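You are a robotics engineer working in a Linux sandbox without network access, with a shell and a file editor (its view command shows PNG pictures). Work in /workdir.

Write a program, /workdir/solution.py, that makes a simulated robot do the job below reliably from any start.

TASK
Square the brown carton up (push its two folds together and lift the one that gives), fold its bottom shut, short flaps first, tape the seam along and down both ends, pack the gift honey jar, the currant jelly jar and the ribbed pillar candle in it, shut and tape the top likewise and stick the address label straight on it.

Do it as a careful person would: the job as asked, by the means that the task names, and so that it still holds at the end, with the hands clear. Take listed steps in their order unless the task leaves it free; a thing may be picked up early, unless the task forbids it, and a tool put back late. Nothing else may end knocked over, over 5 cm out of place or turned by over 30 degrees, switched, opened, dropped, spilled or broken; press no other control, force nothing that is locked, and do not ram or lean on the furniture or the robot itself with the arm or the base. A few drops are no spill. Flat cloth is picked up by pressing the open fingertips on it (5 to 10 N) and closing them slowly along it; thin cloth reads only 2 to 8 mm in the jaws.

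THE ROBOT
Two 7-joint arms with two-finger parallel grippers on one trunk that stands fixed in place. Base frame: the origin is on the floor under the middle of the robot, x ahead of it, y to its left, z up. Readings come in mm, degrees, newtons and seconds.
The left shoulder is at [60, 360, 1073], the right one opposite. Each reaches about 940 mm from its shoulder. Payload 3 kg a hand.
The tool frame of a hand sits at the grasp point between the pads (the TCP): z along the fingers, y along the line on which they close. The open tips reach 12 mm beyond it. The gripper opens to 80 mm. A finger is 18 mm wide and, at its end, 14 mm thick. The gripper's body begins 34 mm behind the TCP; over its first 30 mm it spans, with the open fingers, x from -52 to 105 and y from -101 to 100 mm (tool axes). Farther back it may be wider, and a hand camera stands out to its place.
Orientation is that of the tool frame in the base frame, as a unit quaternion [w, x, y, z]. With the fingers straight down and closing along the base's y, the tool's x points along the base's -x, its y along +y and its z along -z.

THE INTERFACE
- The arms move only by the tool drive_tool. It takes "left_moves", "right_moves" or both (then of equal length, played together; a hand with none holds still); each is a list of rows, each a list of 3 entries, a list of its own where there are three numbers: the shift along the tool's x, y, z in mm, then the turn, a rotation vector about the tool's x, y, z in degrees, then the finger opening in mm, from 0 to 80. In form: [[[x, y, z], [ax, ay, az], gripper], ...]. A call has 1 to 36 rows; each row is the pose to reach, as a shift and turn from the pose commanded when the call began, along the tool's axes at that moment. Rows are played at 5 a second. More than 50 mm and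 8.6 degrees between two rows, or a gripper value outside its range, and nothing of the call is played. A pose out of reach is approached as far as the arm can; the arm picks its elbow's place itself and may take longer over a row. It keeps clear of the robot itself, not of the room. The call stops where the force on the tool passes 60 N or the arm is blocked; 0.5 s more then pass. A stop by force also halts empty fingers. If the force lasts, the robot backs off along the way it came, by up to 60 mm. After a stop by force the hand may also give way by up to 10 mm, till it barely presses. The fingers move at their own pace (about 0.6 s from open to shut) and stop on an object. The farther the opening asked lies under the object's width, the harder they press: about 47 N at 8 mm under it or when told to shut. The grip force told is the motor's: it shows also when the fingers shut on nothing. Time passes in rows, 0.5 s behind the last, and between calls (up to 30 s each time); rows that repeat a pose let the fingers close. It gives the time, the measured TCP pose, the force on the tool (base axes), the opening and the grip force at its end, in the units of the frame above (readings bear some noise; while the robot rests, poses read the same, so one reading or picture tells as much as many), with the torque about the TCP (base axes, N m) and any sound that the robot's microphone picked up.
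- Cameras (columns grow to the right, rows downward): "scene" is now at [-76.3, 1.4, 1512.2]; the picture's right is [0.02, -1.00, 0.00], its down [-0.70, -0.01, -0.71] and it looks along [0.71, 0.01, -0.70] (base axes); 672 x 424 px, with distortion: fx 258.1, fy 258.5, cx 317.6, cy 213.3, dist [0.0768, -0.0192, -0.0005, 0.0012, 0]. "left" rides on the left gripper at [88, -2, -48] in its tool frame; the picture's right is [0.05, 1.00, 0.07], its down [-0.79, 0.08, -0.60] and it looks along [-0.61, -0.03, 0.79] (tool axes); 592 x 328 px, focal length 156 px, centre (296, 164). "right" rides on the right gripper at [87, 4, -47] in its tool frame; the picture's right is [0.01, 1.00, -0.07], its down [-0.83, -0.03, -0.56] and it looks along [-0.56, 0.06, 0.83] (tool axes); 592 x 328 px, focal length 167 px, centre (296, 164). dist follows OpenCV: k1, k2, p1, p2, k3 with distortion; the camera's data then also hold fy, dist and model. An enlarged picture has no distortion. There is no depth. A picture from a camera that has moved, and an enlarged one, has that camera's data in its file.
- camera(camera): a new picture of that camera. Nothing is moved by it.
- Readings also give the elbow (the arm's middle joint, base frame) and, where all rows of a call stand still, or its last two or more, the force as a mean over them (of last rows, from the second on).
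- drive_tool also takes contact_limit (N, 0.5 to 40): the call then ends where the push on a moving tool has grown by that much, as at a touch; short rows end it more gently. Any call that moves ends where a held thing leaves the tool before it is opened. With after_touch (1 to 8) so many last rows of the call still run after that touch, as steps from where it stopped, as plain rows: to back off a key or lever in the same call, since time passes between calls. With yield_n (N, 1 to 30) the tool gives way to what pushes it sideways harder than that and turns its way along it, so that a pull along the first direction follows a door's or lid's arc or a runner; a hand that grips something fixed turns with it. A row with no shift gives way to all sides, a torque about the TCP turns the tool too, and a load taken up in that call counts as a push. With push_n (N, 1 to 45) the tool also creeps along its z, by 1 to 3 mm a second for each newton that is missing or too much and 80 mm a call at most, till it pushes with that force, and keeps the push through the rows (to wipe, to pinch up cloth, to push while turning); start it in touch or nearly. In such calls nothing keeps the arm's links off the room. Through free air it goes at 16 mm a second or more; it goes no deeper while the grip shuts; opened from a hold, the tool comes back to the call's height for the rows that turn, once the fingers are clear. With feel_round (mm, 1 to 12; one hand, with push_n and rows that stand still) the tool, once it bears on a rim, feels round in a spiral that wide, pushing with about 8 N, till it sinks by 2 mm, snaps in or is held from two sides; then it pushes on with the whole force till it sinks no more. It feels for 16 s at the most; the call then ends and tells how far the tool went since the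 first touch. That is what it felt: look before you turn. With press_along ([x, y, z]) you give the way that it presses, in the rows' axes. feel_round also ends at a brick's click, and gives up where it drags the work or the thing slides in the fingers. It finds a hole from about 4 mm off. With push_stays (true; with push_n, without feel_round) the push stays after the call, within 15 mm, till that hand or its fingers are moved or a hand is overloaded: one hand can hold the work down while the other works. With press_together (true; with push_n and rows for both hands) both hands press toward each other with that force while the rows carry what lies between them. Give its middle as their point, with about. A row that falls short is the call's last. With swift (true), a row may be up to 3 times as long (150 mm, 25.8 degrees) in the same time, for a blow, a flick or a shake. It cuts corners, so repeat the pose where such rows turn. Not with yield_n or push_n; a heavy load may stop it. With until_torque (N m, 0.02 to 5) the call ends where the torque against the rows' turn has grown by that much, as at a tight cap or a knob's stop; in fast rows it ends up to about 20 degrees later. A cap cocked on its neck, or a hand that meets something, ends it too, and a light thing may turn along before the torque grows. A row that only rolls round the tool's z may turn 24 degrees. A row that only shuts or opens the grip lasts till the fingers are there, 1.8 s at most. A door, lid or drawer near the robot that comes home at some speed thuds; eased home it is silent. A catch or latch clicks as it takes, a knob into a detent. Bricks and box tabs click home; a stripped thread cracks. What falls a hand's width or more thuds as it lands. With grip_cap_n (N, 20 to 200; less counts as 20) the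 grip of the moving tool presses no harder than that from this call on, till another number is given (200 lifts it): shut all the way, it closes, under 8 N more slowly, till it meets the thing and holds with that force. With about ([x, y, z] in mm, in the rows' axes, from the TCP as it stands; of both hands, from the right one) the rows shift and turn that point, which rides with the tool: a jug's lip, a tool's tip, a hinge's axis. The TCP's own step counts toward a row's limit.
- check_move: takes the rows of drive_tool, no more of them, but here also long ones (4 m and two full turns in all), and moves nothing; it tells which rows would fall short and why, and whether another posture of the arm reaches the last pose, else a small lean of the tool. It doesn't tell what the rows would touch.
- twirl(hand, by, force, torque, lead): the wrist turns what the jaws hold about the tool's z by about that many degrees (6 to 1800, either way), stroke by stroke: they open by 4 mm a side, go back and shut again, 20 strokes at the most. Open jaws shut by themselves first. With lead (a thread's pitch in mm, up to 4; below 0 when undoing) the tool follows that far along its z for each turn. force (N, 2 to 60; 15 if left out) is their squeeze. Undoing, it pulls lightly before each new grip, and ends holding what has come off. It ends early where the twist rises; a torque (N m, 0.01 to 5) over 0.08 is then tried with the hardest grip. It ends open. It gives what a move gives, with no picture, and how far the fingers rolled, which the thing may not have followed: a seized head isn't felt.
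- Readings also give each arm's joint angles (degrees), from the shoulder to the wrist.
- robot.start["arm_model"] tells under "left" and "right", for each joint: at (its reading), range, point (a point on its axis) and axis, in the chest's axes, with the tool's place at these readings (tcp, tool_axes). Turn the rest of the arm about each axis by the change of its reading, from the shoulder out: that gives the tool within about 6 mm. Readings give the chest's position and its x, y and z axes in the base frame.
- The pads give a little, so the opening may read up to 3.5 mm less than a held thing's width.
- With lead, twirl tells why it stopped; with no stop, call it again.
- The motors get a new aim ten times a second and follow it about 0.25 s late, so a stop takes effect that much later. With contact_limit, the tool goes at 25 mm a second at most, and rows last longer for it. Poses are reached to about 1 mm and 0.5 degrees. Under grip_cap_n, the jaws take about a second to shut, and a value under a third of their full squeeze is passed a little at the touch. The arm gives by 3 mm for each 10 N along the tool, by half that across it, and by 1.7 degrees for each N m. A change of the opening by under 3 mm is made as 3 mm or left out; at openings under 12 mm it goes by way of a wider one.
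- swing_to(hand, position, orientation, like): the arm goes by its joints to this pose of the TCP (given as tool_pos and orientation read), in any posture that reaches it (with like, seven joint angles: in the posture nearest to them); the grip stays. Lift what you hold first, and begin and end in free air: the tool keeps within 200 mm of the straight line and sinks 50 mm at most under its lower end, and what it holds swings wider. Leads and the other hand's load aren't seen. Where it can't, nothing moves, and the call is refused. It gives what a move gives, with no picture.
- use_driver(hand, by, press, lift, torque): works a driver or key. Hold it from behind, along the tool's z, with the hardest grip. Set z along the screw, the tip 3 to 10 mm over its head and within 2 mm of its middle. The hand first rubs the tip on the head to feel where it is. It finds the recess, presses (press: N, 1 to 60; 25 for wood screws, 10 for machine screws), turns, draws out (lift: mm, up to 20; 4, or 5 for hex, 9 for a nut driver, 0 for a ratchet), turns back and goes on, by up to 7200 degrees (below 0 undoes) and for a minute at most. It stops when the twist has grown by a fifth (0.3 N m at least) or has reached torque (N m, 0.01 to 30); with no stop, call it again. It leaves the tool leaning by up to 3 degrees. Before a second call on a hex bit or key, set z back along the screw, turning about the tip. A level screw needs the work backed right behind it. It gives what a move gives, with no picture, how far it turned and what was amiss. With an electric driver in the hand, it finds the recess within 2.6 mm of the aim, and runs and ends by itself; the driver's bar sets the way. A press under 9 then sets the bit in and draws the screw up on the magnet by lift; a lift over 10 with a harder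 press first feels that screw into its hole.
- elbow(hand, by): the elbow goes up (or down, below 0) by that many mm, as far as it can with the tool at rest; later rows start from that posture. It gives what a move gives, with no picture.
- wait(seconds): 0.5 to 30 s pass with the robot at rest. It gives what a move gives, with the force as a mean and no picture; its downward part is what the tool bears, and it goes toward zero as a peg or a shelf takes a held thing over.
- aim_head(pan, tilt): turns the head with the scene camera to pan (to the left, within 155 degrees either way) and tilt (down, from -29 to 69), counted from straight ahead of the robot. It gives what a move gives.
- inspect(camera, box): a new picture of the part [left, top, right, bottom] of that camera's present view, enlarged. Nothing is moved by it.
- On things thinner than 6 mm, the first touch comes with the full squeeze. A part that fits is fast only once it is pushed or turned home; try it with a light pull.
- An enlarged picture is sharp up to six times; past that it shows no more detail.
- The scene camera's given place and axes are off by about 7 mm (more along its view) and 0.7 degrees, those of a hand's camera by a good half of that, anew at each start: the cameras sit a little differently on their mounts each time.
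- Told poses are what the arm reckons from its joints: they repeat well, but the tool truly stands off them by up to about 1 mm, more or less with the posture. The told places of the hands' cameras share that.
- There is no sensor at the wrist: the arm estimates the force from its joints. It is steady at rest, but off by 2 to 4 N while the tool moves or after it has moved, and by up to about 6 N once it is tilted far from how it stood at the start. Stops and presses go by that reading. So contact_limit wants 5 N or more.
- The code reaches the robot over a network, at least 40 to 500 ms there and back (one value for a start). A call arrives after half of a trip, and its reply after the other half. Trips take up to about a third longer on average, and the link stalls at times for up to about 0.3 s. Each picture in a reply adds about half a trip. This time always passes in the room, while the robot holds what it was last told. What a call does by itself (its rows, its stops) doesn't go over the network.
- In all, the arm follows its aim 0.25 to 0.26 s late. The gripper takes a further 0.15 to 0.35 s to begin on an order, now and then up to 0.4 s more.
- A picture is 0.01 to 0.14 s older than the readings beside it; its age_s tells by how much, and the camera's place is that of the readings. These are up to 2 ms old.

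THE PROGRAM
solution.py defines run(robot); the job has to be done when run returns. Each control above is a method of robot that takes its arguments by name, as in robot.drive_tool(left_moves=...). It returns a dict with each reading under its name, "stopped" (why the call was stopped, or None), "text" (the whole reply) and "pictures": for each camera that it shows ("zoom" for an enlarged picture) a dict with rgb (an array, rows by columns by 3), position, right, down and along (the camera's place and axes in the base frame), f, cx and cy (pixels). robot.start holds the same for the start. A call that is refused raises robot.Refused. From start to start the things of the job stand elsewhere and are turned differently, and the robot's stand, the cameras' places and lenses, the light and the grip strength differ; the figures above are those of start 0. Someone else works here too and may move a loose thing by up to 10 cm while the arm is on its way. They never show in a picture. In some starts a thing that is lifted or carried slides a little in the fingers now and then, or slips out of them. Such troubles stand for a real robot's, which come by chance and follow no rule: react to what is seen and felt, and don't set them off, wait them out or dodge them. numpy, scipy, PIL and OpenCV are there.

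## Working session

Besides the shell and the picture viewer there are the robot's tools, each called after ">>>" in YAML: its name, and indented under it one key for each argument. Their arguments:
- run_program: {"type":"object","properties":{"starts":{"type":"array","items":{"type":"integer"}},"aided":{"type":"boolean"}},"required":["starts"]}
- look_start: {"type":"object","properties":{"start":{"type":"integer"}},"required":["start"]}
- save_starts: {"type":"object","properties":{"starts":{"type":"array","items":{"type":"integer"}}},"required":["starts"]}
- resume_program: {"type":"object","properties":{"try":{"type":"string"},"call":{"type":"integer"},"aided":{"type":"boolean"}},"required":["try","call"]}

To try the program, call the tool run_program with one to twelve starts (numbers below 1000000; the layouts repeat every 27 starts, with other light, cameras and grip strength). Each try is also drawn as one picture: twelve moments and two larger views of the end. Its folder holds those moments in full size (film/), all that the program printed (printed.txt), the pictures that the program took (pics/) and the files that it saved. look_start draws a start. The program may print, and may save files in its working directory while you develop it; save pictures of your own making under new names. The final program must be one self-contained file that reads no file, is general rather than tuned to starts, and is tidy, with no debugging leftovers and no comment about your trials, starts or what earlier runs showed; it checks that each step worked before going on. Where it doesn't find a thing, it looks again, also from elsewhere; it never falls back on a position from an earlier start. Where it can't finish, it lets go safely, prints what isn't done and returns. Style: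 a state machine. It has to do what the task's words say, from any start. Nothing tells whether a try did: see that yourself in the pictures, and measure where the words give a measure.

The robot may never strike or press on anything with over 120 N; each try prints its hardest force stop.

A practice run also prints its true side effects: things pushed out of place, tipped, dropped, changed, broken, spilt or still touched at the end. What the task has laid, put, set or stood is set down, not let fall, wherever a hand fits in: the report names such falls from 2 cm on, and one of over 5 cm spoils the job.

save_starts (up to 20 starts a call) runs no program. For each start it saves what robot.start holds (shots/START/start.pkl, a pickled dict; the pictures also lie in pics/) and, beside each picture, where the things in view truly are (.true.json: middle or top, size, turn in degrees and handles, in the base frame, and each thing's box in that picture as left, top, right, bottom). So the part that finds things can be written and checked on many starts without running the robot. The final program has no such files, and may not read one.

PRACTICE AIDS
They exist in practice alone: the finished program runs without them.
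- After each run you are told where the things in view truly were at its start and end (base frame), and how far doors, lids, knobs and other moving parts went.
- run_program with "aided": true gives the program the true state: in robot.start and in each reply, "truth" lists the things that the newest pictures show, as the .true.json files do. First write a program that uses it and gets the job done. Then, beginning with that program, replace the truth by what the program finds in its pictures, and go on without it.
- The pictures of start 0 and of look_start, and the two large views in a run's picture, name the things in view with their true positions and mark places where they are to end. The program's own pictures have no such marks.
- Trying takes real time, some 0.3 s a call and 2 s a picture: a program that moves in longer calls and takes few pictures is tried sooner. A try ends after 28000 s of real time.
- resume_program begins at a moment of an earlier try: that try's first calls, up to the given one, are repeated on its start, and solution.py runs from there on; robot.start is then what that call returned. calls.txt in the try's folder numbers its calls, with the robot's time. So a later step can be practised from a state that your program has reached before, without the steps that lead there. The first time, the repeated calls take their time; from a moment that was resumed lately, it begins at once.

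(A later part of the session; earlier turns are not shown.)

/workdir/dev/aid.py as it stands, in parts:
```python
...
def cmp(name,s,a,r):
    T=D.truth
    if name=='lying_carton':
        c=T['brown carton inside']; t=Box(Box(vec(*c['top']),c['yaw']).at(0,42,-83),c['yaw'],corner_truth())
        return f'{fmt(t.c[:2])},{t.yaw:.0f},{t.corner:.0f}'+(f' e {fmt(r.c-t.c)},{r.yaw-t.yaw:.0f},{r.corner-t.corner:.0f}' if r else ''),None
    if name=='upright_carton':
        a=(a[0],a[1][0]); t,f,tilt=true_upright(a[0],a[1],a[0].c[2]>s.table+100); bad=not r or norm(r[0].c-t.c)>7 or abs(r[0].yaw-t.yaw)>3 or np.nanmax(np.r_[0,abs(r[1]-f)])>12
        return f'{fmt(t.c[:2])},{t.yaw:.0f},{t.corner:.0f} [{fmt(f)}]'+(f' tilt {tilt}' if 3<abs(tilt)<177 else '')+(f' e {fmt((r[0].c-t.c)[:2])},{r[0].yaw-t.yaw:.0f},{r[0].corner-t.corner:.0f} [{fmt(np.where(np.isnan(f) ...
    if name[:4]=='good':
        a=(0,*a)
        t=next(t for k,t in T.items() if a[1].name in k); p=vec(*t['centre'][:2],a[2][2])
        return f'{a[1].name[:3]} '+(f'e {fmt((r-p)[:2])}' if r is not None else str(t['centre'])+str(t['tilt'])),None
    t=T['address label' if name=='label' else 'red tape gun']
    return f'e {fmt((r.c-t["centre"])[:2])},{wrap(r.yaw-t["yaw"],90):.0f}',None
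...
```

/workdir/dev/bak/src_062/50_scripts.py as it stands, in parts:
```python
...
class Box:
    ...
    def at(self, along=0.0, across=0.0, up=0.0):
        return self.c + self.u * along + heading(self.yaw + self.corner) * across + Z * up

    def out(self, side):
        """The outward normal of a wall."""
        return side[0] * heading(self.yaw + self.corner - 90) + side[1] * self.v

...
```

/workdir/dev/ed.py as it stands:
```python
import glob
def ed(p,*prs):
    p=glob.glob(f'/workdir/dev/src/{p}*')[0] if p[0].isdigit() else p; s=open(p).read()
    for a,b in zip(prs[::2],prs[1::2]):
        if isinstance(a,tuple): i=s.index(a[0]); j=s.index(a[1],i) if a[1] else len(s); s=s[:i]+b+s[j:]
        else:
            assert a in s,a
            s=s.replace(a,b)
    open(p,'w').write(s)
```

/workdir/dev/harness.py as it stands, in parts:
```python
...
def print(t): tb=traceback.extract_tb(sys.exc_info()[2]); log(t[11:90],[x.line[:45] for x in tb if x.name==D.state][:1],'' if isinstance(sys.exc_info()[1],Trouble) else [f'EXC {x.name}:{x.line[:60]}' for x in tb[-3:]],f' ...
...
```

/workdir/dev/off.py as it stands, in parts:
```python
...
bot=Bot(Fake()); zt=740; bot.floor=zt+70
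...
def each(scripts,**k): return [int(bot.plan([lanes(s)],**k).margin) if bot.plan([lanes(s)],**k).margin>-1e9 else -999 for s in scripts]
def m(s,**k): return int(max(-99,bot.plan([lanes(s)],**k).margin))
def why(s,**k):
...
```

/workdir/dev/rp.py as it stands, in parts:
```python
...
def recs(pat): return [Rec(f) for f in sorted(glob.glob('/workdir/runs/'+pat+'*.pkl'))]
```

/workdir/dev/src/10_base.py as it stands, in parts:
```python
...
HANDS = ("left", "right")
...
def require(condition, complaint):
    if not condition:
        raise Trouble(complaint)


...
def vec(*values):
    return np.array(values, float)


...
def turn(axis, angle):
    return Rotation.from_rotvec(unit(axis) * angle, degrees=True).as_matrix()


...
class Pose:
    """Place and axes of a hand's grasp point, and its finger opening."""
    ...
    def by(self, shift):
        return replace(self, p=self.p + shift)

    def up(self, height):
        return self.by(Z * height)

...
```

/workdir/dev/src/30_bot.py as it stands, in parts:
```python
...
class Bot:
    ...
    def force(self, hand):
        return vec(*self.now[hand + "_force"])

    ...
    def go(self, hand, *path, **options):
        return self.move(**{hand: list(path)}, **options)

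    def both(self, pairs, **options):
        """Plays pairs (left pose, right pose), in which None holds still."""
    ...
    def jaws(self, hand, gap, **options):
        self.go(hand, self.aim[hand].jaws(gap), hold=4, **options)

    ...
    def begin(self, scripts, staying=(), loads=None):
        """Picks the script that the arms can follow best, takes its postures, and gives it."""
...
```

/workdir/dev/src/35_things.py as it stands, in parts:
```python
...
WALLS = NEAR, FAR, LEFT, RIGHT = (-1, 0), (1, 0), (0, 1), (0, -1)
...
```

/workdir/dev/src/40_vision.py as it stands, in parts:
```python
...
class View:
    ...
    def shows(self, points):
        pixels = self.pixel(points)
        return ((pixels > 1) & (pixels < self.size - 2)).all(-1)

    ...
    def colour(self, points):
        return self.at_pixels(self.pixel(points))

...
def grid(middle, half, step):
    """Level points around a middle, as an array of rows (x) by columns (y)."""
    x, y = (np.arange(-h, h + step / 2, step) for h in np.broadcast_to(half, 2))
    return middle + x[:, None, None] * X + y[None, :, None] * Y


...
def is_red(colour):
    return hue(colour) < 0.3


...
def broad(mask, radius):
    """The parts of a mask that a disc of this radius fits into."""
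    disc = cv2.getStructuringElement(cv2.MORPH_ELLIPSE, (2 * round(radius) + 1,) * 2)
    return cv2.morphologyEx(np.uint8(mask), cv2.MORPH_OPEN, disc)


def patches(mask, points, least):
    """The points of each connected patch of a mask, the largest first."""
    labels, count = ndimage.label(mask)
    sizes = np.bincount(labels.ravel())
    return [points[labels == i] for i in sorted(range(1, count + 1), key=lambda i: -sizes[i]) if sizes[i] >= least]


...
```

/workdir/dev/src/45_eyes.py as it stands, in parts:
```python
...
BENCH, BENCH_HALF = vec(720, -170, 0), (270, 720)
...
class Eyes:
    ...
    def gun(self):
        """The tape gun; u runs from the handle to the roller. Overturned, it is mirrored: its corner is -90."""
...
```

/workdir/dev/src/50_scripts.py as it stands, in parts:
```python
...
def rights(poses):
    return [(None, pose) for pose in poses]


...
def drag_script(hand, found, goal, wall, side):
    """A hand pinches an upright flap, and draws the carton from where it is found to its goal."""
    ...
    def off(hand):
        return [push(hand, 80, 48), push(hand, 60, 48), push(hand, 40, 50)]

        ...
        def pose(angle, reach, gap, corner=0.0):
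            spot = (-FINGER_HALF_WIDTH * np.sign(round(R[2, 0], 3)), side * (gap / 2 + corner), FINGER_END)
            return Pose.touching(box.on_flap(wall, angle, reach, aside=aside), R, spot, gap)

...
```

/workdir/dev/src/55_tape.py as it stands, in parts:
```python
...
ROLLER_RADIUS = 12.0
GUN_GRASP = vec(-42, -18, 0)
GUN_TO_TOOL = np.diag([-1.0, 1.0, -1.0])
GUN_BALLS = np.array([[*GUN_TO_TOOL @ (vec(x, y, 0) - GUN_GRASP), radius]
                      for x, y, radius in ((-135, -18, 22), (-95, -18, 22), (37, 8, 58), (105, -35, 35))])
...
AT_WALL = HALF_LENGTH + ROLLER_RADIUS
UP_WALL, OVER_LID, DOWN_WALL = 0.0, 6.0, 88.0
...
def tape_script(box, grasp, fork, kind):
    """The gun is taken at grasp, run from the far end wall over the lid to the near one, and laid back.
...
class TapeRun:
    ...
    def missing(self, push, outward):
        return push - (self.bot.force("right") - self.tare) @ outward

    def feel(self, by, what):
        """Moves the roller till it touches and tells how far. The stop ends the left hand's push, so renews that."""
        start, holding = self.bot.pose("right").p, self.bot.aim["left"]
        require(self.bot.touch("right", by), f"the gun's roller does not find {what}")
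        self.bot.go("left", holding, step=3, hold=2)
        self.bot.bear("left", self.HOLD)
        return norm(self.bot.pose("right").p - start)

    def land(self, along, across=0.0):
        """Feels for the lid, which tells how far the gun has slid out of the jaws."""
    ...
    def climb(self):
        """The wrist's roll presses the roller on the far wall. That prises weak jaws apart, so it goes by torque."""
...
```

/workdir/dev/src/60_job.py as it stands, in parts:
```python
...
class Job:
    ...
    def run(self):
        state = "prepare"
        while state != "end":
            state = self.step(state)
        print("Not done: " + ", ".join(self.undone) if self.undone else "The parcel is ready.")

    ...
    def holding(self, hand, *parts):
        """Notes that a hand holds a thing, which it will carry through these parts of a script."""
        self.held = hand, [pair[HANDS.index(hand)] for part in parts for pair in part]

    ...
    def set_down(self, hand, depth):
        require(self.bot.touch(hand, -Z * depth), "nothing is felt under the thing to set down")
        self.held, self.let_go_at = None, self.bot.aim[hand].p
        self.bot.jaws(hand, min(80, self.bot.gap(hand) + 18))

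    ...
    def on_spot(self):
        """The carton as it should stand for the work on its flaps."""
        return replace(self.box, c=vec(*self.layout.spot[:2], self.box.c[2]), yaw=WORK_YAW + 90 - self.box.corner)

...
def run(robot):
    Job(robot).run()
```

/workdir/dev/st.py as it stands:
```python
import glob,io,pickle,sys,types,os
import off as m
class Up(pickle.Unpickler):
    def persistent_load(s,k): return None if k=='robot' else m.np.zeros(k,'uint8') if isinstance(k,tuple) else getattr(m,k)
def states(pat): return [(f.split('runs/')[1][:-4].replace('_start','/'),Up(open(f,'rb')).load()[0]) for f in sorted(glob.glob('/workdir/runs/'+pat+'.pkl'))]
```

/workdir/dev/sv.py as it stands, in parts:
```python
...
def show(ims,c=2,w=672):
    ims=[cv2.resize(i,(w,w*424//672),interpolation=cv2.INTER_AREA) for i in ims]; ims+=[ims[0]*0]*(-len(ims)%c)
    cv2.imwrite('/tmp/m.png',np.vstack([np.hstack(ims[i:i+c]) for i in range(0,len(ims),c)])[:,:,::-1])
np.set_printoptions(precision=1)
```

```bash
cd /workdir/dev && sed -n 1,135p src/40_vision.py; sed -n 1,50p src/45_eyes.py
```

```text
# ---------------------------------------------------------------- pictures

class View:
    """An enlarged picture, with its camera's place put right by a mount error (turn and shift in its own axes)."""

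    def __init__(self, picture, mount):
        told = np.column_stack([picture["right"], picture["down"], picture["along"]])
        self.picture, self.size = picture, vec(*picture["rgb"].shape[1::-1])
        self.axes = told @ Rotation.from_rotvec(mount[:3], degrees=True).as_matrix()
        self.eye = vec(*picture["position"]) + told @ mount[3:]
        self.focal, self.centre = picture["f"], vec(picture["cx"] - 0.5, picture["cy"] - 0.5)

    @cached_property
    def logs(self):
        """Logarithms of the colours: their differences do not depend on the light."""
        return np.log(cv2.GaussianBlur(np.float32(self.picture["rgb"]), (0, 0), 0.7) + 10)

    @cached_property
    def edges(self):
        """For each of twelve directions of a line, how near each pixel lies to an edge that runs that way."""
        def slope(angle):
            return np.linalg.norm(right * cos(angle) + down * sin(angle), axis=2, keepdims=True)

        down, right = np.gradient(cv2.GaussianBlur(self.logs, (0, 0), 0.8), axis=(0, 1))
        edges = [contrast(np.maximum(slope(angle + 90) - 3 * slope(angle), 0), 0, 0.03) for angle in range(0, 180, 15)]
        return ndimage.gaussian_filter(ndimage.maximum_filter(ndimage.uniform_filter(edges, (1, 3, 3)), (1, 5, 5)),
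                                       (0, 1.5, 1.5))

    def pixel(self, points):
        seen = (points - self.eye) @ self.axes
        return seen[..., :2] / np.maximum(seen[..., 2:], 1) * self.focal + self.centre

    def shows(self, points):
        pixels = self.pixel(points)
        return ((pixels > 1) & (pixels < self.size - 2)).all(-1)

    def at_pixels(self, pixels):
        where, planes = [pixels[..., 1], pixels[..., 0]], np.moveaxis(self.logs, -1, 0)
        return np.stack([ndimage.map_coordinates(plane, where, order=1, mode="nearest") for plane in planes], -1)

    def colour(self, points):
        return self.at_pixels(self.pixel(points))

    def onto(self, points, height):
        """Moves points along their lines of sight to this height."""
        sight = points - self.eye
        return self.eye + sight * (height - self.eye[2]) / sight[..., 2:]


def grid(middle, half, step):
    """Level points around a middle, as an array of rows (x) by columns (y)."""
    x, y = (np.arange(-h, h + step / 2, step) for h in np.broadcast_to(half, 2))
    return middle + x[:, None, None] * X + y[None, :, None] * Y


def ring(angles):
    return np.array([heading(angle) for angle in angles])


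def contrast(a, b, faint=0.08):
    """How clearly two colours differ, from 0 to 1."""
    step = np.linalg.norm(a - b, axis=-1) ** 2
    return step / (step + faint ** 2)


def hue(colour):
    """From 0 for red to 1 for yellow; not a number where the colour is pale."""
    r, g, b = np.moveaxis(np.exp(colour), -1, 0)
    return (g - b) / np.where(r > 1.9 * np.minimum(g, b), np.maximum(r - b, 1), np.nan)


def is_red(colour):
    return hue(colour) < 0.3


def is_yellow(colour):
    return hue(colour) > 0.5


GLARE = math.log(240)
COLOURED = {HONEY: is_yellow, JELLY: is_red, CANDLE: is_yellow}


def broad(mask, radius):
    """The parts of a mask that a disc of this radius fits into."""
    disc = cv2.getStructuringElement(cv2.MORPH_ELLIPSE, (2 * round(radius) + 1,) * 2)
    return cv2.morphologyEx(np.uint8(mask), cv2.MORPH_OPEN, disc)


def patches(mask, points, least):
    """The points of each connected patch of a mask, the largest first."""
    labels, count = ndimage.label(mask)
    sizes = np.bincount(labels.ravel())
    return [points[labels == i] for i in sorted(range(1, count + 1), key=lambda i: -sizes[i]) if sizes[i] >= least]


def rectangle(points):
    """Middle, direction, length and width of the least rectangle around level points."""
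    (x, y), (a, b), angle = cv2.minAreaRect(np.float32(points[:, :2]))
    return vec(x, y, points[0, 2]), wrap(angle if a > b else angle + 90, 180), max(a, b), min(a, b)


def finger_pixels(view, pose, doubt):
    """Where the ends of a hand's white fingers are, and the pixels that show them."""
    def marks(side, spots):
        return np.array([pose.p + pose.R @ vec(FINGER_HALF_WIDTH, side * (pose.gap / 2 + y), z) for y, z in spots])

    heights = (-4, -1, 2, 5, 8)
    pairs = [((10.2, z), (7.6, z)) for z in heights] + [((12.6, z), (15.4, z)) for z in heights]
    pairs += [((y, 9.2), (y, 12.2)) for y in (10.4, 11, 11.6, 12.2)]

    def match(side, shifts):
        inner, outer = (view.at_pixels(view.pixel(marks(side, spots)) + shifts[:, None]).min(-1)
                        for spots in zip(*pairs))
        return np.tanh(0.6 * (inner - outer)).mean(1)

    scale = view.focal / ((pose.p - view.eye) @ view.axes[:, 2])
    shifts = grid(np.zeros(3), doubt, doubt / 45).reshape(-1, 3)[:, :2] * scale
    common = shifts[np.argmax(sum(ndimage.maximum_filter(match(side, shifts).reshape(91, 91), 5) for side in (1, -1)))]
    shifts = common + grid(np.zeros(3), min(5, doubt / 3), 0.2).reshape(-1, 3)[:, :2] * scale
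    sightings = []
    for side in (1, -1):
        score, end = match(side, shifts), marks(side, [(11.4, 6)])[0]
        if score.max() > 0.25:
            sightings.append((end, view.pixel(end) + shifts[score.argmax()]))
    return sightings


def round_tops(view, places, radius, coloured, least):
    """Those of the places that are the top of a plain coloured cylinder, clearest first. Glare may whiten a part."""
    def around(radius, down=0, every=1):
        return view.colour(places[:, None] + spokes[::every] * radius - Z * down)



# ---------------------------------------------------------------- finding things

BENCH, BENCH_HALF = vec(720, -170, 0), (270, 720)
TABLE_TOP = 32.0
MOUNT_DOUBT = vec(0.7, 0.7, 0.7, 6, 6, 9)
LOOKOUTS = {"left": vec(520, 150, 400), "right": vec(520, -330, 400)}


class Eyes:
    """Finds the things of the job. Each finder raises Trouble where it does not see its thing."""

    def __init__(self, bot):
        self.bot = bot
        self.camera = "scene"
        self.lenses = dict(bot.now["pictures"])
        self.mounts = {camera: np.zeros(6) for camera in self.lenses}
        self.held_at = {hand: bot.pose(hand) for hand in HANDS}
        self.table = 750.0
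        self.fit = 0.0

    def look(self, middle, half, camera=None, height=0.0):
        """An enlarged picture of the room around a point."""
        camera = camera or self.camera
        corners = middle + np.array(list(product((-1, 1), repeat=3))) * (*np.broadcast_to(half, 2), height)
        if camera in HANDS:
            now, then = self.bot.pose(camera), self.held_at[camera]
            corners = then.p + (corners - now.p) @ now.R @ then.R.T
        lens = View(self.lenses[camera], self.mounts[camera])
        pixels = np.clip(lens.pixel(corners), 0, lens.size)
        extent = lens.size * np.clip(((np.ptp(pixels, axis=0) + 8) / lens.size).max(), 1 / 6, 1)
        low = np.clip((pixels.min(0) + pixels.max(0) - extent) / 2, 0, lens.size - extent)
        reply = self.bot.call("inspect", camera=camera, box=[int(edge) for edge in (*low, *(low + extent))])
        return View(reply["pictures"]["zoom"], self.mounts[camera])

    def seek(self, hand, finder, *arguments):
        """Runs a finder with the head camera and, where that fails, with the camera of a hand held over the table."""
        with suppress(Trouble):
            return finder(*arguments)
        self.bot.go(hand, replace(PARKED[hand], p=LOOKOUTS[hand] + Z * self.table), hold=2)
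        self.camera = hand
        try:
            return finder(*arguments)
        finally:
            self.camera = "scene"
            self.bot.go(hand, PARKED[hand])

    def overview(self):
        return self.look(BENCH + Z * self.table, BENCH_HALF)
```

```bash
cd /workdir/dev && cat rp.py; grep -l "overturned\|_gun" t*.py; cat > tg2.py <<'EOF'
import rp
from sv import *
import cv2
ims=[]
for r in rp.recs('108_start178/see_028*_gun'):
    print(r.tag,len(r.views),r.T.get('red tape gun',{}).get('centre'),r.T.get('red tape gun',{}).get('yaw'),r.T.get('red tape gun',{}).get('tilt'), r.table)
    for v,(mid,half,step) in zip(r.views,[(BENCH,BENCH_HALF,2.5),(vec(800,-430,0),200,1),(vec(800,-430,0),200,1)]):
        pts=grid(vec(*mid[:2],r.table),half,step)
        red=is_red(v.colour(pts+Z*17))&is_red(v.colour(pts+Z*41))&v.shows(pts)
        print([ (np.round(a[:2]),round(b),round(c),round(d)) for a,b,c,d in map(rectangle,patches(broad(red,5/step),pts,500/step**2))])
        im=v.picture['rgb'].copy(); im[is_red(v.logs)]=(0,255,255); ims.append(cv2.resize(im,(700,420)))
while len(ims)%2: ims.append(ims[0]*0)
cv2.imwrite('/tmp/m.png',np.vstack([np.hstack(ims[i:i+2]) for i in range(0,len(ims),2)])[...,::-1])
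EOF
python tg2.py
```

```text
"""replay of recorded finder calls"""
from sv import *
def mkview(P):
    v=View(dict(P,rgb=cv2.imdecode(P['rgb'],1)),np.zeros(6)); v.axes=P['axes']; v.eye=P['eye']; return v
def unplain(x):
    if isinstance(x,tuple) and len(x) and isinstance(x[0],str): return mkview(x[1]) if x[0]=='V' else Box(*x[1:]) if x[0]=='B' else next(g for g in GOODS if g.name==x[1])
    return x
class Rec:
    def __init__(s,f):
        s.f=f; d=pickle.load(open(f,'rb')); s.name=d['name']; s.args=[unplain(x) for x in d['args']]; s.views=[mkview(v) for v in d['views']]; s.T=d['truth']; s.balls=d['balls']
        s.e=e=Eyes.__new__(Eyes); e.table=d['table']; e.arm_balls=lambda:s.balls; s.view=next((x for x in s.args if isinstance(x,View)),None) or s.views[0]; s.tag=f.split('runs/')[1].replace('_start','/').replace('see_','')[:-4]
    def __call__(s,*a):
        it=iter(s.views+s.views[-1:]*50); s.e.look=lambda *a,**k:next(it)
        try: return getattr(s.e,s.name)(*(a or s.args))
        except Trouble: return None
def recs(pat): return [Rec(f) for f in sorted(glob.glob('/workdir/runs/'+pat+'*.pkl'))]
t10.py
t11.py
t7.py
t8.py
tfl.pyTraceback (most recent call last):
  File "/workdir/dev/tg2.py", line 6, in <module>
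    print(r.tag,len(r.views),r.T.get('red tape gun',{}).get('centre'),r.T.get('red tape gun',{}).get('yaw'),r.T.get('red tape gun',{}).get('tilt'), r.table)
                                                                                                                                                    ^^^^^^^
AttributeError: 'Rec' object has no attribute 'table'
```

```bash
cd /workdir/dev && sed -i 's/r\.table/r.e.table/g' tg2.py && python tg2.py; cat t8.py; echo ----; cat t11.py
```

```text
108/178/0282_gun_ 1 None None None 748.0
[(array([493., 227.]), 24, 113, 56), (array([802., 122.]), 0, 100, 45), (array([487., 155.]), -5, 76, 21), (array([ 920., -561.]), -6, 50, 27)]
108/178/0285_gun_ 2 None None None 748.0
[(array([ 914., -569.]), -6, 67, 30), (array([534., -69.]), 82, 91, 24), (array([ 476., -588.]), -90, 80, 22)]
[(array([ 912., -569.]), -7, 63, 24)]
108/178/0289_gun_ 1 None None None 748.0
[(array([493., 228.]), 22, 112, 56), (array([802., 122.]), 0, 100, 45), (array([487., 155.]), -5, 76, 21), (array([ 920., -562.]), 0, 50, 30)]
from st import *
import off
from off import *
for n,j in states(sys.argv[1]+'/st_*_fetch_gun')[:int(sys.argv[2])]:
    off.bot=j.bot; gun=j.gun
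    grasp = Pose(gun.at(*GUN_GRASP[:2], 28), turn(Z, gun.yaw) @ GUN_TO_TOOL, 0)
    sc=[tape_script(j.box, grasp, j.bot.aim["left"], kind) for kind in (0, 1, -1)]
    k=dict(staying=["left"], loads={"right": GUN_BALLS})
    e=each(sc,**k)
    print(n[:16],j.box.c[:2],j.layout.spot[:2],int(j.box.yaw),gun.c[:2],int(gun.yaw),e,why(sc[int(np.argmax(e))],**k))
----
import rp,sys,json,time
from sv import *
from PIL import Image
f='/workdir/runs/089_start31/pics/025_zoom'; P=json.load(open(f+'.json')); P['rgb']=np.array(Image.open(f+'.png'))[...,:3]
cases=[('31',View(P,vec(0,-.2,.2,-9,-5.7,-2.1)),Box(vec(705,-210,741),-73))]
seen=set()
for d in sorted(glob.glob('/workdir/runs/08[4679]_*'),reverse=True):
    n=d.split('start')[-1]; fl=sorted(glob.glob(d+'/see_00[23]*_gun_*.pkl')); ly=sorted(glob.glob(d+'/see_00[23]*_lying*.pkl'))
    if n in seen or not fl or not ly: continue
    seen.add(n); cases.append((n,rp.Rec(fl[0]).views[0],rp.Rec(ly[0])()))
shifts=grid(np.zeros(3),(200,500),7).reshape(-1,3); yaws=np.arange(-150,-29,3)
for n,v,t in cases:
    S=[];t0=time.time()
    for yaw in yaws:
        parts=lying_slabs(Box(BENCH+Z*742,yaw,2)); S.append(support(v,edge_marks(parts),parts,np.zeros((0,4)),shifts))
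    S=np.array(S); ok=(abs(yaws-t.yaw)<10)[:,None]&(np.linalg.norm((BENCH+shifts-t.c)[:,:2],axis=1)<40)
    print(n,f'{S[ok].max():.2f}/{S[~ok].max():.2f}'.replace('0.','.'),end=' | ')
print(time.time()-t0)
```

View /tmp/m.png

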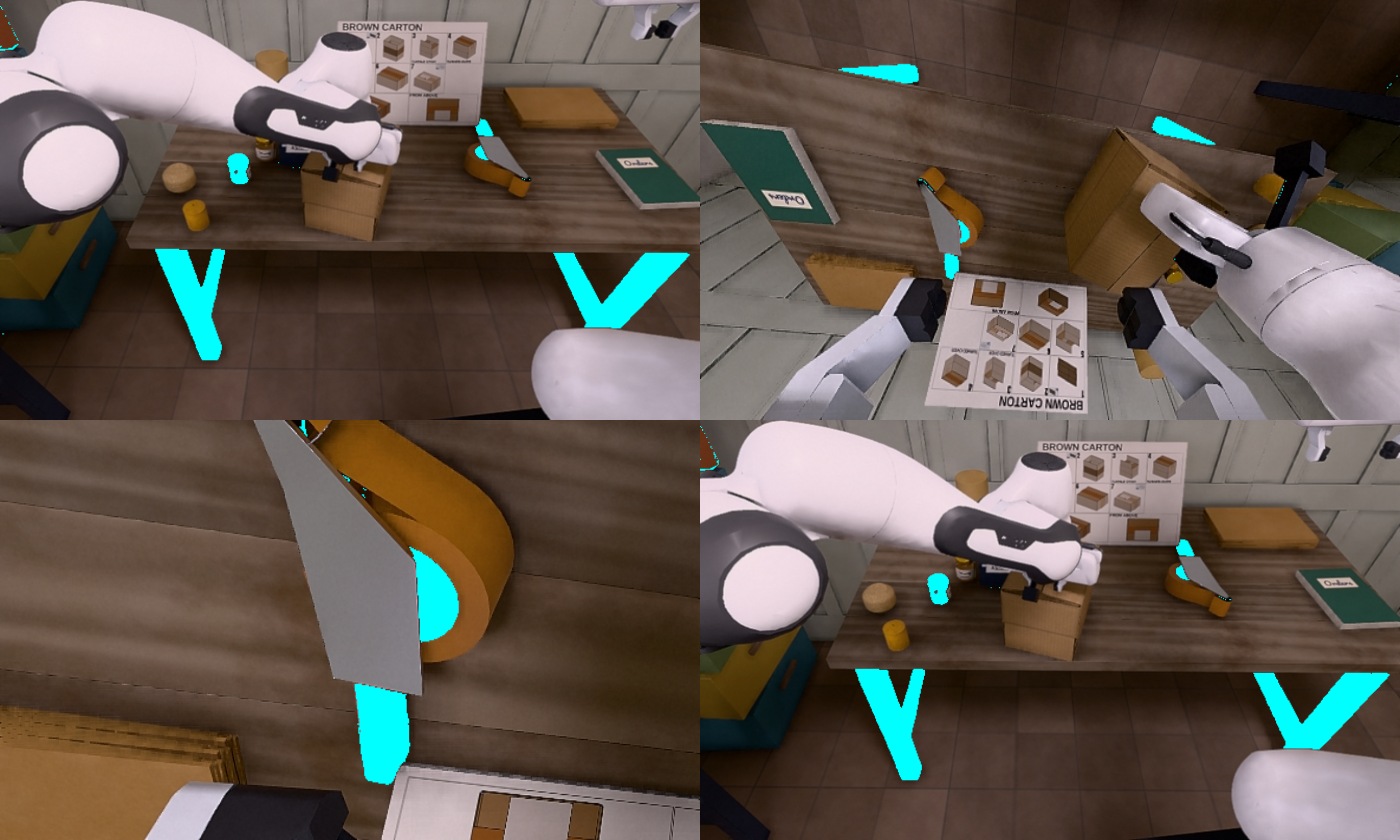

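```bash
cd /workdir/runs && grep -H "left the tool" {084,086,087,090,094,104,108}_start*/trace.txt | sed 's/_start/\//; s/\/trace.txt:/ /' | awk '{printf "%s %s %s %s %s | ", $1,$2,$5,$6,$7; for(i=1;i<=NF;i++) if($i ~ /\*$/) printf "%s %s ", $i,$(i+1); print ($0 ~ /thud/ ? "thud":"")}'; for r in 090 094 104 108; do for d in ${r}_start*; do grep -c "=return_gun" $d/log.txt | tr '\n' ' '; done; echo; done
```

```text
084/0 38 clear_way>move_aside>carry carry | | l* 652,-60,900 
084/4 271 back_off>put_back | l | r* 784,-572,873 thud
086/13 272 tape>climb | l | r* 813,-259,1126 thud
087/12 168 fetch_gun lift | | r* 750,-632,904 
087/12 243 tape back | | r* 644,-495,1068 thud
094/84 41 clear_way>move_aside>carry lift | | l* 597,12,811 
094/85 71 clear_way>move_aside>carry carry | | l* 647,35,892 
094/89 481 pack>carry lift | | r* 654,78,821 
094/93 348 pack>move_aside>carry carry | | l* 781,77,937 
094/98 377 pack>carry carry | | r* 643,-142,923 
104/109 72 clear_way>move_aside>carry lift | | l* 700,41,815 
104/114 417 pack>carry lift | | r* 640,96,818 
104/137 72 clear_way>move_aside>carry carry | | l* 700,-32,916 thud
108/137 43 clear_way>move_aside>carry lift | | l* 701,3,821 
108/137 562 return_gun lift | | r* 632,-658,893 
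108/178 241 fetch_gun lift | | r* 651,-685,863 
108/178 276 fetch_gun bring | | r* 640,-371,1053 thud
0 0 0 0 0 0 0 0 0 0 0 0 
0 0 0 0 0 0 0 0 0 0 0 0 
0 0 0 0 0 0 0 0 0 0 0 0 
0 1 0 0 0 0 0 0 0 0 1 0 
```

```bash
cd /workdir/dev && cat > e1.py <<'EOF'
from ed import ed
ed('55', '''gun(40, -58, across=-220)]),
            "true up": rights([gun(40, -58, across=beside + 2)]),
            "rise": rights([gun(40, -58, across=beside - 10), gun(50, 40, across=beside - 10)]),''',
'''gun(40, -50, across=-220)]),
            "true up": rights([gun(40, -50, across=beside + 2)]),
            "rise": rights([gun(40, -50, across=beside - 10), gun(50, 70, across=beside - 10)]),''',
'rights([grasp.by(Z * 15 + grasp.R[:, 0] * 7)])', 'rights([grasp.up(15)])',
('    def land(', '    def climb('), '''    def land(self, along, across, up):
        """Feels for the lid from above, which tells how far the gun has slid out of the jaws."""
        self.along = along
        self.go((along, up, OVER_LID), across=across, step=20)
        self.tare, depth = self.bot.force("right"), 0
        for _ in range(4):
            farther = self.feel(-Z * (up + 20 - depth), "the lid")
            depth += farther
            if farther < 1.5 or self.missing(2.5, Z) < 0:
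                break
        self.slid += up - ROLLER_RADIUS - depth

''',
'''        self.bot.go("right", *poses, step=step, angle=5, hold=2)
''', '''        self.bot.go("right", *poses, step=step, angle=5, hold=2)
        self.unwinds |= "heard: rip" in self.bot.now["text"]
''',
'''        self.tare = np.zeros(3)
''', '''        self.tare = np.zeros(3)
        self.unwinds = False
''',
'''(AT_WALL + 5, 30, UP_WALL))
''', '''(AT_WALL + 5, 30, UP_WALL))
        require(self.unwinds, "no tape is heard to come off the roll")
''')
ed('60', '''        run.land(50, -60)
        run.climb()
        run.land(96)
''', '''        run.land(50, -60, 70)
        lay = rights([pose.by(pose.R[:, 0] * run.slid) for _, pose in script["lay"]])
        self.holding("right", lay, script["back"][::-1])
        require(run.slid < 38, "the gun has slid far out of the jaws")
        run.climb()
        run.land(96, 0, 40)
''', '''        bot.both(script["lay"], step=20, hold=2)
        self.set_down("right", 30)''', '''        bot.both(lay, step=20, hold=2)
        self.set_down("right", 30)''',
'''        bot, walls = self.bot, [wall for wall, angle in zip(WALLS, self.flaps) if abs(angle) < 14]
        script = bot.begin([drag_script(hand, self.box, self.on_spot(), wall, side)
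                            for wall in walls[::-1] for hand in HANDS[::-1] for side in (1, -1)])
''', '''        bot, steepest = self.bot, np.abs(self.flaps).min()
        flaps = [(wall, angle) for wall, angle in zip(WALLS, self.flaps) if abs(angle) < steepest + 14]
        script = bot.begin([drag_script(hand, self.box, self.on_spot(), *flap, side)
                            for flap in flaps[::-1] for hand in HANDS[::-1] for side in (1, -1)])
''')
EOF
python e1.py; grep -h "heard" ../runs/108_*/trace.txt | grep -o "heard: [a-z, ]*" | sed 's/ stop.*//' | sort | uniq -c; python t8.py '10[48]_*' 60 | cut -c1-110
```

```text
    214 heard: rip
     18 heard: rip 
     16 heard: snap
      1 heard: thud
104/108/st_0187_ [ 699. -147.] [ 680. -150.] -24 [ 798. -632.] -17 [15, 15, 15] 15 | left 30 (j4 30 @change2; 
104/108/st_0437_ [ 684. -151.] [ 680. -150.] -31 [ 801. -631.] -18 [10, 10, 10] 10 | left 31 (j4 31 @back0; tr
104/109/st_0252_ [ 665. -143.] [ 660. -150.] -28 [ 706. -648.] -39 [5, 5, 5] 6 | left 41 (j4 41 @change2; trun
104/109/st_0520_ [ 653. -156.] [ 660. -150.] -28 [ 715. -652.] -39 [11, 11, 11] 11 | left 41 (j2 41 @finish2; 
104/113/st_0232_ [ 673. -144.] [ 670. -150.] -27 [ 816. -624.] 28 [9, 9, 9] 9 | left 39 (j4 39 @change2; trunk
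104/113/st_0495_ [ 670. -151.] [ 670. -150.] -29 [ 811. -627.] 27 [10, 10, 10] 10 | left 38 (j2 38 @back4; tru
104/114/st_0236_ [ 684. -177.] [ 670. -180.] -26 [ 737. -746.] 3 [10, 10, 10] 11 | left 27 (j4 27 @change2; tr
104/114/st_0545_ [ 674. -179.] [ 670. -180.] -27 [ 732. -747.] 0 [13, 13, 13] 13 | left 34 (j4 34 @finish3; tr
104/115/st_0274_ [ 662. -138.] [ 660. -150.] -29 [ 713. -585.] 35 [2, 2, -200] 2 | left 42 (j4 42 @change2; tr
104/115/st_0524_ [ 659. -153.] [ 660. -150.] -29 [ 718. -582.] 33 [9, 9, 9] 10 | left 40 (j2 40 @finish1; trun
104/117/st_0170_ [ 695. -147.] [ 690. -150.] -23 [ 791. -436.] 6 [14, 14, 14] 14 | left 35 (j4 35 @change2; tr
104/117/st_0440_ [ 693. -153.] [ 690. -150.] -25 [ 783. -436.] 4 [18, 18, 18] 18 | left 34 (j4 34 @finish2; tr
104/121/st_0236_ [ 672. -187.] [ 660. -190.] -25 [ 736. -685.] 27 [8, 8, 8] 8 | left 31 (j4 31 @change2; trunk
104/121/st_0482_ [ 671. -195.] [ 660. -190.] -27 [ 733. -688.] 27 [11, 11, 11] 12 | left 30 (j4 30 @back0; tru
104/125/st_0216_ [ 699. -147.] [ 690. -150.] -23 [ 813. -475.] 36 [14, 14, 14] 15 | left 33 (j4 33 @change2; t
104/125/st_0505_ [ 696. -153.] [ 690. -150.] -26 [ 812. -476.] 37 [17, 17, 17] 18 | left 32 (j4 32 @back1; tru
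104/126/st_0149_ [ 673. -139.] [ 670. -150.] -26 [ 784. -457.] 46 [9, 9, 9] 10 | left 41 (j4 41 @change2; trun
104/127/st_0218_ [ 697. -148.] [ 680. -150.] -22 [ 810. -597.] -4 [13, 13, 13] 14 | left 35 (j4 35 @change2; t
104/127/st_0465_ [ 689. -154.] [ 680. -150.] -28 [ 804. -595.] -6 [13, 13, 13] 14 | left 31 (j4 31 @finish5; t
104/139/st_0236_ [ 683. -134.] [ 680. -140.] -23 [ 827. -558.] -7 [13, 13, 13] 13 | left 42 (j4 42 @change2; t
104/139/st_0484_ [ 687. -142.] [ 680. -140.] -29 [ 821. -557.] -8 [12, 12, 12] 12 | left 34 (j4 34 @back1; tru
108/126/st_0157_ [ 677. -145.] [ 670. -150.] -26 [ 785. -457.] 46 [10, 10, 10] 11 | left 38 (j4 38 @change2; t
108/126/st_0532_ [ 670. -154.] [ 670. -150.] -29 [ 785. -461.] 47 [11, 11, 11] 11 | left 37 (j2 37 @finish4; t
108/137/st_0247_ [ 675. -150.] [ 660. -150.] -27 [ 745. -641.] 7 [9, 9, 9] 9 | left 36 (j4 36 @change2; trunk 
108/137/st_0491_ [ 665. -153.] [ 660. -150.] -29 [ 739. -641.] 3 [11, 11, 11] 11 | left 39 (j2 39 @back3; trun
108/165/st_0214_ [ 661. -141.] [ 660. -150.] -25 [ 754. -692.] -41 [10, 10, 10] 10 | left 46 (j4 46 @change2; 
108/170/st_0249_ [ 671. -141.] [ 670. -150.] -22 [ 717. -588.] -5 [10, 10, 10] 10 | left 45 (j4 45 @change2; t
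108/170/st_0535_ [ 678. -151.] [ 670. -150.] -29 [ 712. -586.] -7 [10, 10, 10] 11 | left 36 (j4 36 @finish6; t
108/171/st_0169_ [ 695. -146.] [ 690. -150.] -26 [ 791. -436.] 5 [13, 13, 13] 14 | left 30 (j4 30 @change2; tr
108/171/st_0464_ [ 691. -150.] [ 690. -150.] -26 [ 788. -434.] 4 [16, 16, 16] 17 | left 34 (j4 34 @finish4; tr
108/172/st_0187_ [ 691. -146.] [ 680. -150.] -26 [ 785. -494.] -15 [14, 14, 14] 14 | left 33 (j4 33 @change2; 
108/172/st_0449_ [ 684. -150.] [ 680. -150.] -28 [ 781. -490.] -16 [13, 13, 13] 13 | left 36 (j4 36 @back4; tr
108/173/st_0202_ [ 675. -138.] [ 670. -150.] -26 [ 839. -499.] 17 [9, 9, 9] 10 | left 41 (j4 41 @change2; trun
108/173/st_0492_ [ 672. -154.] [ 670. -150.] -29 [ 833. -501.] 14 [11, 11, 11] 12 | left 38 (j4 38 @finish4; t
108/176/st_0186_ [ 675. -183.] [ 670. -190.] -27 [ 769. -716.] -1 [10, 10, 10] 10 | left 28 (j4 28 @change2; t
108/176/st_0491_ [ 671. -192.] [ 670. -190.] -25 [ 760. -716.] -4 [11, 11, 11] 12 | left 33 (j4 33 @finish1; t
108/177/st_0168_ [ 663. -142.] [ 660. -150.] -27 [ 714. -551.] 23 [7, 7, 7] 7 | left 44 (j4 44 @change2; trunk
108/177/st_0443_ [ 659. -153.] [ 660. -150.] -29 [ 710. -553.] 21 [10, 10, 10] 10 | left 38 (j2 38 @finish2; t
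108/178/st_0233_ [ 677. -148.] [ 670. -150.] -22 [ 690. -663.] 6 [10, 10, 10] 11 | left 42 (j4 42 @change2; tr
108/178/st_0267_ [ 677. -148.] [ 670. -150.] -22 [ 676. -663.] 2 [10, 10, 10] 11 | left 42 (j4 42 @change2; tr
108/180/st_0139_ [ 676. -137.] [ 670. -150.] -24 [ 785. -457.] 48 [13, 13, 13] 13 | left 42 (j4 42 @change2; t
108/180/st_0147_ [ 676. -137.] [ 670. -150.] -24 [ 785. -457.] 49 [13, 13, 13] 13 | left 42 (j4 42 @change2; t
108/180/st_0154_ [ 676. -137.] [ 670. -150.] -24 [ 786. -457.] 49 [13, 13, 13] 13 | left 42 (j4 42 @change2; t
108/180/st_0161_ [ 676. -137.] [ 670. -150.] -24 [ 786. -457.] 49 [13, 13, 13] 13 | left 42 (j4 42 @change2; t
108/180/st_0168_ [ 676. -137.] [ 670. -150.] -24 [ 785. -457.] 48 [13, 13, 13] 13 | left 42 (j4 42 @change2; t
108/180/st_0175_ [ 676. -137.] [ 670. -150.] -24 [ 786. -457.] 49 [13, 13, 13] 13 | left 42 (j4 42 @change2; t
108/180/st_0182_ [ 676. -137.] [ 670. -150.] -24 [ 784. -456.] 46 [13, 13, 13] 13 | left 42 (j4 42 @change2; t
108/180/st_0189_ [ 676. -137.] [ 670. -150.] -24 [ 785. -457.] 49 [13, 13, 13] 13 | left 42 (j4 42 @change2; t
108/180/st_0196_ [ 676. -137.] [ 670. -150.] -24 [ 785. -457.] 48 [13, 13, 13] 13 | left 42 (j4 42 @change2; t
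108/180/st_0203_ [ 676. -137.] [ 670. -150.] -24 [ 784. -456.] 45 [13, 13, 13] 13 | left 42 (j4 42 @change2; t
108/180/st_0210_ [ 676. -137.] [ 670. -150.] -24 [ 785. -457.] 49 [13, 13, 13] 13 | left 42 (j4 42 @change2; t
108/180/st_0217_ [ 676. -137.] [ 670. -150.] -24 [ 784. -456.] 46 [13, 13, 13] 13 | left 42 (j4 42 @change2; t
108/180/st_0224_ [ 676. -137.] [ 670. -150.] -24 [ 785. -457.] 49 [13, 13, 13] 13 | left 42 (j4 42 @change2; t
108/180/st_0231_ [ 676. -137.] [ 670. -150.] -24 [ 785. -457.] 49 [13, 13, 13] 13 | left 42 (j4 42 @change2; t
108/180/st_0238_ [ 676. -137.] [ 670. -150.] -24 [ 785. -457.] 49 [13, 13, 13] 13 | left 42 (j4 42 @change2; t
108/180/st_0245_ [ 676. -137.] [ 670. -150.] -24 [ 785. -457.] 49 [13, 13, 13] 13 | left 42 (j4 42 @change2; t
```

```bash
cd /workdir/dev && cat > t8.py <<'EOF'
from st import *
import off
from off import *
seen=set(); out=[]
for pat in sys.argv[1:]:
  for n,j in states(pat+'/st_*_fetch_gun'):
    key=(n.split('/st')[0],j.bottom_shut)
    if key in seen: continue
    seen.add(key); off.bot=j.bot; gun=j.gun
    grasp = Pose(gun.at(*GUN_GRASP[:2], 28), turn(Z, gun.yaw) @ GUN_TO_TOOL, 0)
    sc=[tape_script(j.box, grasp, j.bot.aim["left"], kind) for kind in (0,)]
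    k=dict(staying=["left"], loads={"right": GUN_BALLS})
    e=each(sc,**k); out.append((e[0],key,why(sc[0],**k) if e[0]<8 else ''))
out.sort(); print([o[0] for o in out])
for o in out[:4]: print(o)
EOF
python t8.py '10[48]_*' | cut -c1-300; grep -n "def lanes" -A12 src/50_scripts.py src/10_base.py | cut -c1-150
```

```text
[2, 5, 7, 8, 9, 9, 9, 9, 9, 10, 10, 10, 10, 10, 10, 10, 10, 10, 10, 11, 11, 11, 11, 11, 11, 12, 13, 13, 13, 13, 13, 13, 13, 14, 14, 14, 15, 16, 17, 18]
(2, ('104/115', False), '2 | left 42 (j4 42 @change2; trunk 65 @bring0) | right 2 (j5 2 @finish4; trunk 54 @finish4) | apart 45 @start2 l7/end- hh 41')
(5, ('104/109', False), '6 | left 41 (j4 41 @change2; trunk 64 @bring0) | right 6 (j5 6 @finish4; trunk 58 @finish4) | apart 59 @start2 l7/end- hh 55')
(7, ('108/177', False), '7 | left 44 (j4 44 @change2; trunk 64 @reach0) | right 7 (j5 7 @finish4; trunk 55 @back0) | apart 56 @start2 l7/end- hh 52')
(8, ('104/121', False), '')
src/50_scripts.py:6:def lanes(script):
src/50_scripts.py-7-    """The paths of the two hands through a whole script, side by side."""
src/50_scripts.py-8-    pairs = [pair for part in script.values() for pair in part]
src/50_scripts.py-9-    paths = {}
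src/50_scripts.py-10-    for hand, poses in zip(HANDS, zip(*pairs)):
src/50_scripts.py-11-        last = next((pose for pose in poses if pose), None)
src/50_scripts.py-12-        if last:
src/50_scripts.py-13-            paths[hand] = [last := pose or last for pose in poses]
src/50_scripts.py-14-    return paths
src/50_scripts.py-15-
src/50_scripts.py-16-
src/50_scripts.py-17-def lefts(poses):
src/50_scripts.py-18-    return [(pose, None) for pose in poses]
```

```bash
cd /workdir/dev && cat st.py off.py | head -60; grep -n "spot" -B1 -A6 src/58_room.py | sed -n 1,60p; cat src/20_arm.py | sed -n 20,97p
```

```text
import glob,io,pickle,sys,types,os
import off as m
class Up(pickle.Unpickler):
    def persistent_load(s,k): return None if k=='robot' else m.np.zeros(k,'uint8') if isinstance(k,tuple) else getattr(m,k)
def states(pat): return [(f.split('runs/')[1][:-4].replace('_start','/'),Up(open(f,'rb')).load()[0]) for f in sorted(glob.glob('/workdir/runs/'+pat+'.pkl'))]
"""offline: the program's own planner on a fake robot"""
import glob,pickle,sys,time,itertools,warnings
exec(''.join(open(f).read() for f in sorted(glob.glob('/workdir/dev/src/*.py'))))
np.set_printoptions(suppress=True,precision=0,linewidth=200)
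class Fake:
    Refused=KeyError
    def __init__(s,n=9): s.start=pickle.load(open(f'/workdir/shots/{n}/start.pkl','rb'))
bot=Bot(Fake()); zt=740; bot.floor=zt+70
SIDES=list(itertools.product((1,-1),repeat=2))
def each(scripts,**k): return [int(bot.plan([lanes(s)],**k).margin) if bot.plan([lanes(s)],**k).margin>-1e9 else -999 for s in scripts]
def m(s,**k): return int(max(-99,bot.plan([lanes(s)],**k).margin))
def why(s,**k):
    p=bot.plan([lanes(s)],**k); names=['aloft']+[f'{n}{i}' for n,part in s.items() for i in range(len(part))]; B={}; out=[f'{p.margin:.0f}']
    for h in p.paths:
        A=bot.arms[h]; tr,mg=A.follow(p.postures[h][None],p.paths[h],bot.floor); q=tr[0]; B[h]=A.balls(q)
        sp=np.minimum(q-A.low,A.high-q); sp[:,3]=np.minimum(sp[:,3],q[:,3]-28); i,j=np.unravel_index(sp.argmin(),sp.shape)
        tk=clearance(B[h][:,LIMB],TRUNK_BALLS)/2
        out.append(f'{h} {mg[0]:.0f} (j{j+1} {sp.min():.0f} @{names[i]}; trunk {tk.min():.0f} @{names[tk.argmin()]})')
    if len(B)==2:
        L,R=B['left'],B['right']; d=np.linalg.norm(L[:,:,None,:3]-R[:,None,:,:3],axis=-1)-L[:,:,None,3]-R[:,None,:,3]; hh=d[:,11:,11:].min(); d[:,11:,11:]=999
        i,a,b=np.unravel_index(d.argmin(),d.shape); out.append(f'apart {d.min():.0f} @{names[i]} {BN[a]}/{BN[b]} hh {hh:.0f}')
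    return ' | '.join(out)
BN='elb elb f310 f235 f180 plate plate wside wrist top l7 flange knob end- body body end+ cam bracket fingers'.split()
62-            self.fixtures = np.vstack([self.fixtures, [*ball + Z * 30, BALL_RADIUS]])
63:        self.spot, self.work_balls = self._work_spot()
64-
65-    def inside(self, point):
66-        return (point - self.edge.c) @ self.edge.u
67-
68:    def _work_spot(self):
69-        """Where the carton is to stand, and balls for all that comes low over the table there."""
70-        high, low = (Box(vec(*HANDIEST, self.edge.c[2] + up), WORK_YAW) for up in (ON_FLAPS, ON_BOTTOM))
71-        shut = card_balls(slabs(low, SHUT, SHUT))
72-        work = np.vstack([shut, card_balls(slabs(low, (-42, 0, -100, -120), SHUT)), [*low.at(170, 0, 20), 35],
73-                          hand_balls(flip_script(high, low, (16, 0), 0)), hand_balls(spread_script(low, low, True)),
74-                          hand_balls(long_flaps_script(low, (0, 0, -55, -70), (1, 1), 0))])


class Arm:
    """Kinematics of one arm, for many postures (rows of joint angles) at once."""

    def __init__(self, model, chest, chest_axes):
        to_base = np.array(chest_axes, float)
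        self.at = np.array(model["at"], float)
        self.low, self.high = np.array(model["range"], float).T
        self.points = np.array(model["point"]) @ to_base + chest
        self.axes = np.array([unit(a) for a in model["axis"]]) @ to_base
        self.tcp = np.array(model["tcp"]) @ to_base + chest
        tool = np.array(model["tool_axes"]) @ to_base
        self.tool = axes(tool[2], x=tool[0])
        self.skew = np.array([np.cross(np.eye(3), a) for a in self.axes])

    def forward(self, q):
        a = np.radians(q - self.at)[..., None, None]
        joints = np.eye(3) + np.sin(a) * self.skew + (1 - np.cos(a)) * (self.skew @ self.skew)
        R, t = np.broadcast_to(np.eye(3), (len(q), 3, 3)), np.zeros((len(q), 3))
        points, pins = [], []
        for i in range(7):
            points.append(R @ self.points[i] + t)
            pins.append(R @ self.axes[i])
            R = R @ joints[:, i]
            t = points[-1] - R @ self.points[i]
        return R @ self.tcp + t, R @ self.tool, np.stack(points, 1), np.stack(pins, 1)

    def solve(self, q, pose, rounds=3):
        """Goes to a pose by the least joint motion, as the robot's own control does."""
        for _ in range(rounds):
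            p, R, points, pins = self.forward(q)
            twist = Rotation.from_matrix(pose.R @ R.transpose(0, 2, 1)).as_rotvec()
            miss = np.c_[pose.p - p, 300 * twist]
            J = np.concatenate([np.cross(pins, p[:, None] - points), 300 * pins], 2)
            normal = J.transpose(0, 2, 1) @ J + 100 * np.eye(6)
            step = np.degrees(J @ np.linalg.solve(normal, miss[..., None]))[..., 0]
            step *= (20 / np.maximum(20, np.abs(step).max(1)))[:, None]
            q = np.clip(q + step, self.low, self.high)
        return q, np.linalg.norm(miss, axis=1)

    def postures(self, pose, near):
        """Many postures that reach a pose; the first comes from the posture near."""
        q = self.at + np.random.default_rng(0).normal(0, 1, (70, 7)) * [50, 35, 60, 25, 80, 35, 80]
        q, miss = self.solve(np.clip(np.vstack([near, q]), self.low + 5, self.high - 5), pose, 30)
        return q[miss < 1]

    def balls(self, q):
        """Balls that cover elbow, forearm and hand."""
        shape = q.shape[:-1]
        p, R, points, pins = self.forward(q.reshape(-1, 7))
        elbow, wrist = points[:, 3], points[:, 5]
        outward = pins[:, 4] * np.sign(((wrist - elbow) * pins[:, 4]).sum(1, keepdims=True))
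        centres = [elbow + pins[:, 3] * aside for aside in (-50, 50)]
        centres += [wrist + outward * along + pins[:, 5] * aside for along, aside, _ in FOREARM_BALLS]
        centres += [p + R @ ball[:3] for ball in HAND_BALLS]
        radii = np.broadcast_to(np.r_[60, 60, FOREARM_BALLS[:, 2], HAND_BALLS[:, 3]], (len(p), len(centres)))
        return np.dstack([np.stack(centres, 1), radii]).reshape(*shape, -1, 4)

    def follow(self, q, path, floor, laden=False):
        """Joint tracks along a path, and how far each stays from limits, trunk and table.

        A laden arm cannot swing out of a bad posture, so it also shuns the one in which its shoulder may flip over.
        """
        track, margin = [q], np.full(len(q), np.inf)
        for a, b in zip(path[:1] + path, path):
            count = a.steps_to(b, 35, 9)
            for i in range(1, count + 1):
                q, miss = self.solve(q, a.toward(b, i / count))
                spare = np.minimum(np.minimum(q - self.low, self.high - q).min(1), q[:, 3] - 28)
                if laden:
                    spare = np.minimum(spare, np.hypot(q[:, 1], np.abs(q[:, 2]) - 90) / 4)
                margin = np.minimum(margin, np.where(miss > 3, -miss, spare))
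            track.append(q)
        track = np.stack(track[1:], 1)
        limb = self.balls(track)[:, :, LIMB]
        room = np.minimum(clearance(limb, TRUNK_BALLS), (limb[..., 2] - limb[..., 3]).min(2) - floor)
        return track, np.minimum(margin, room.min(1) / 2)
```

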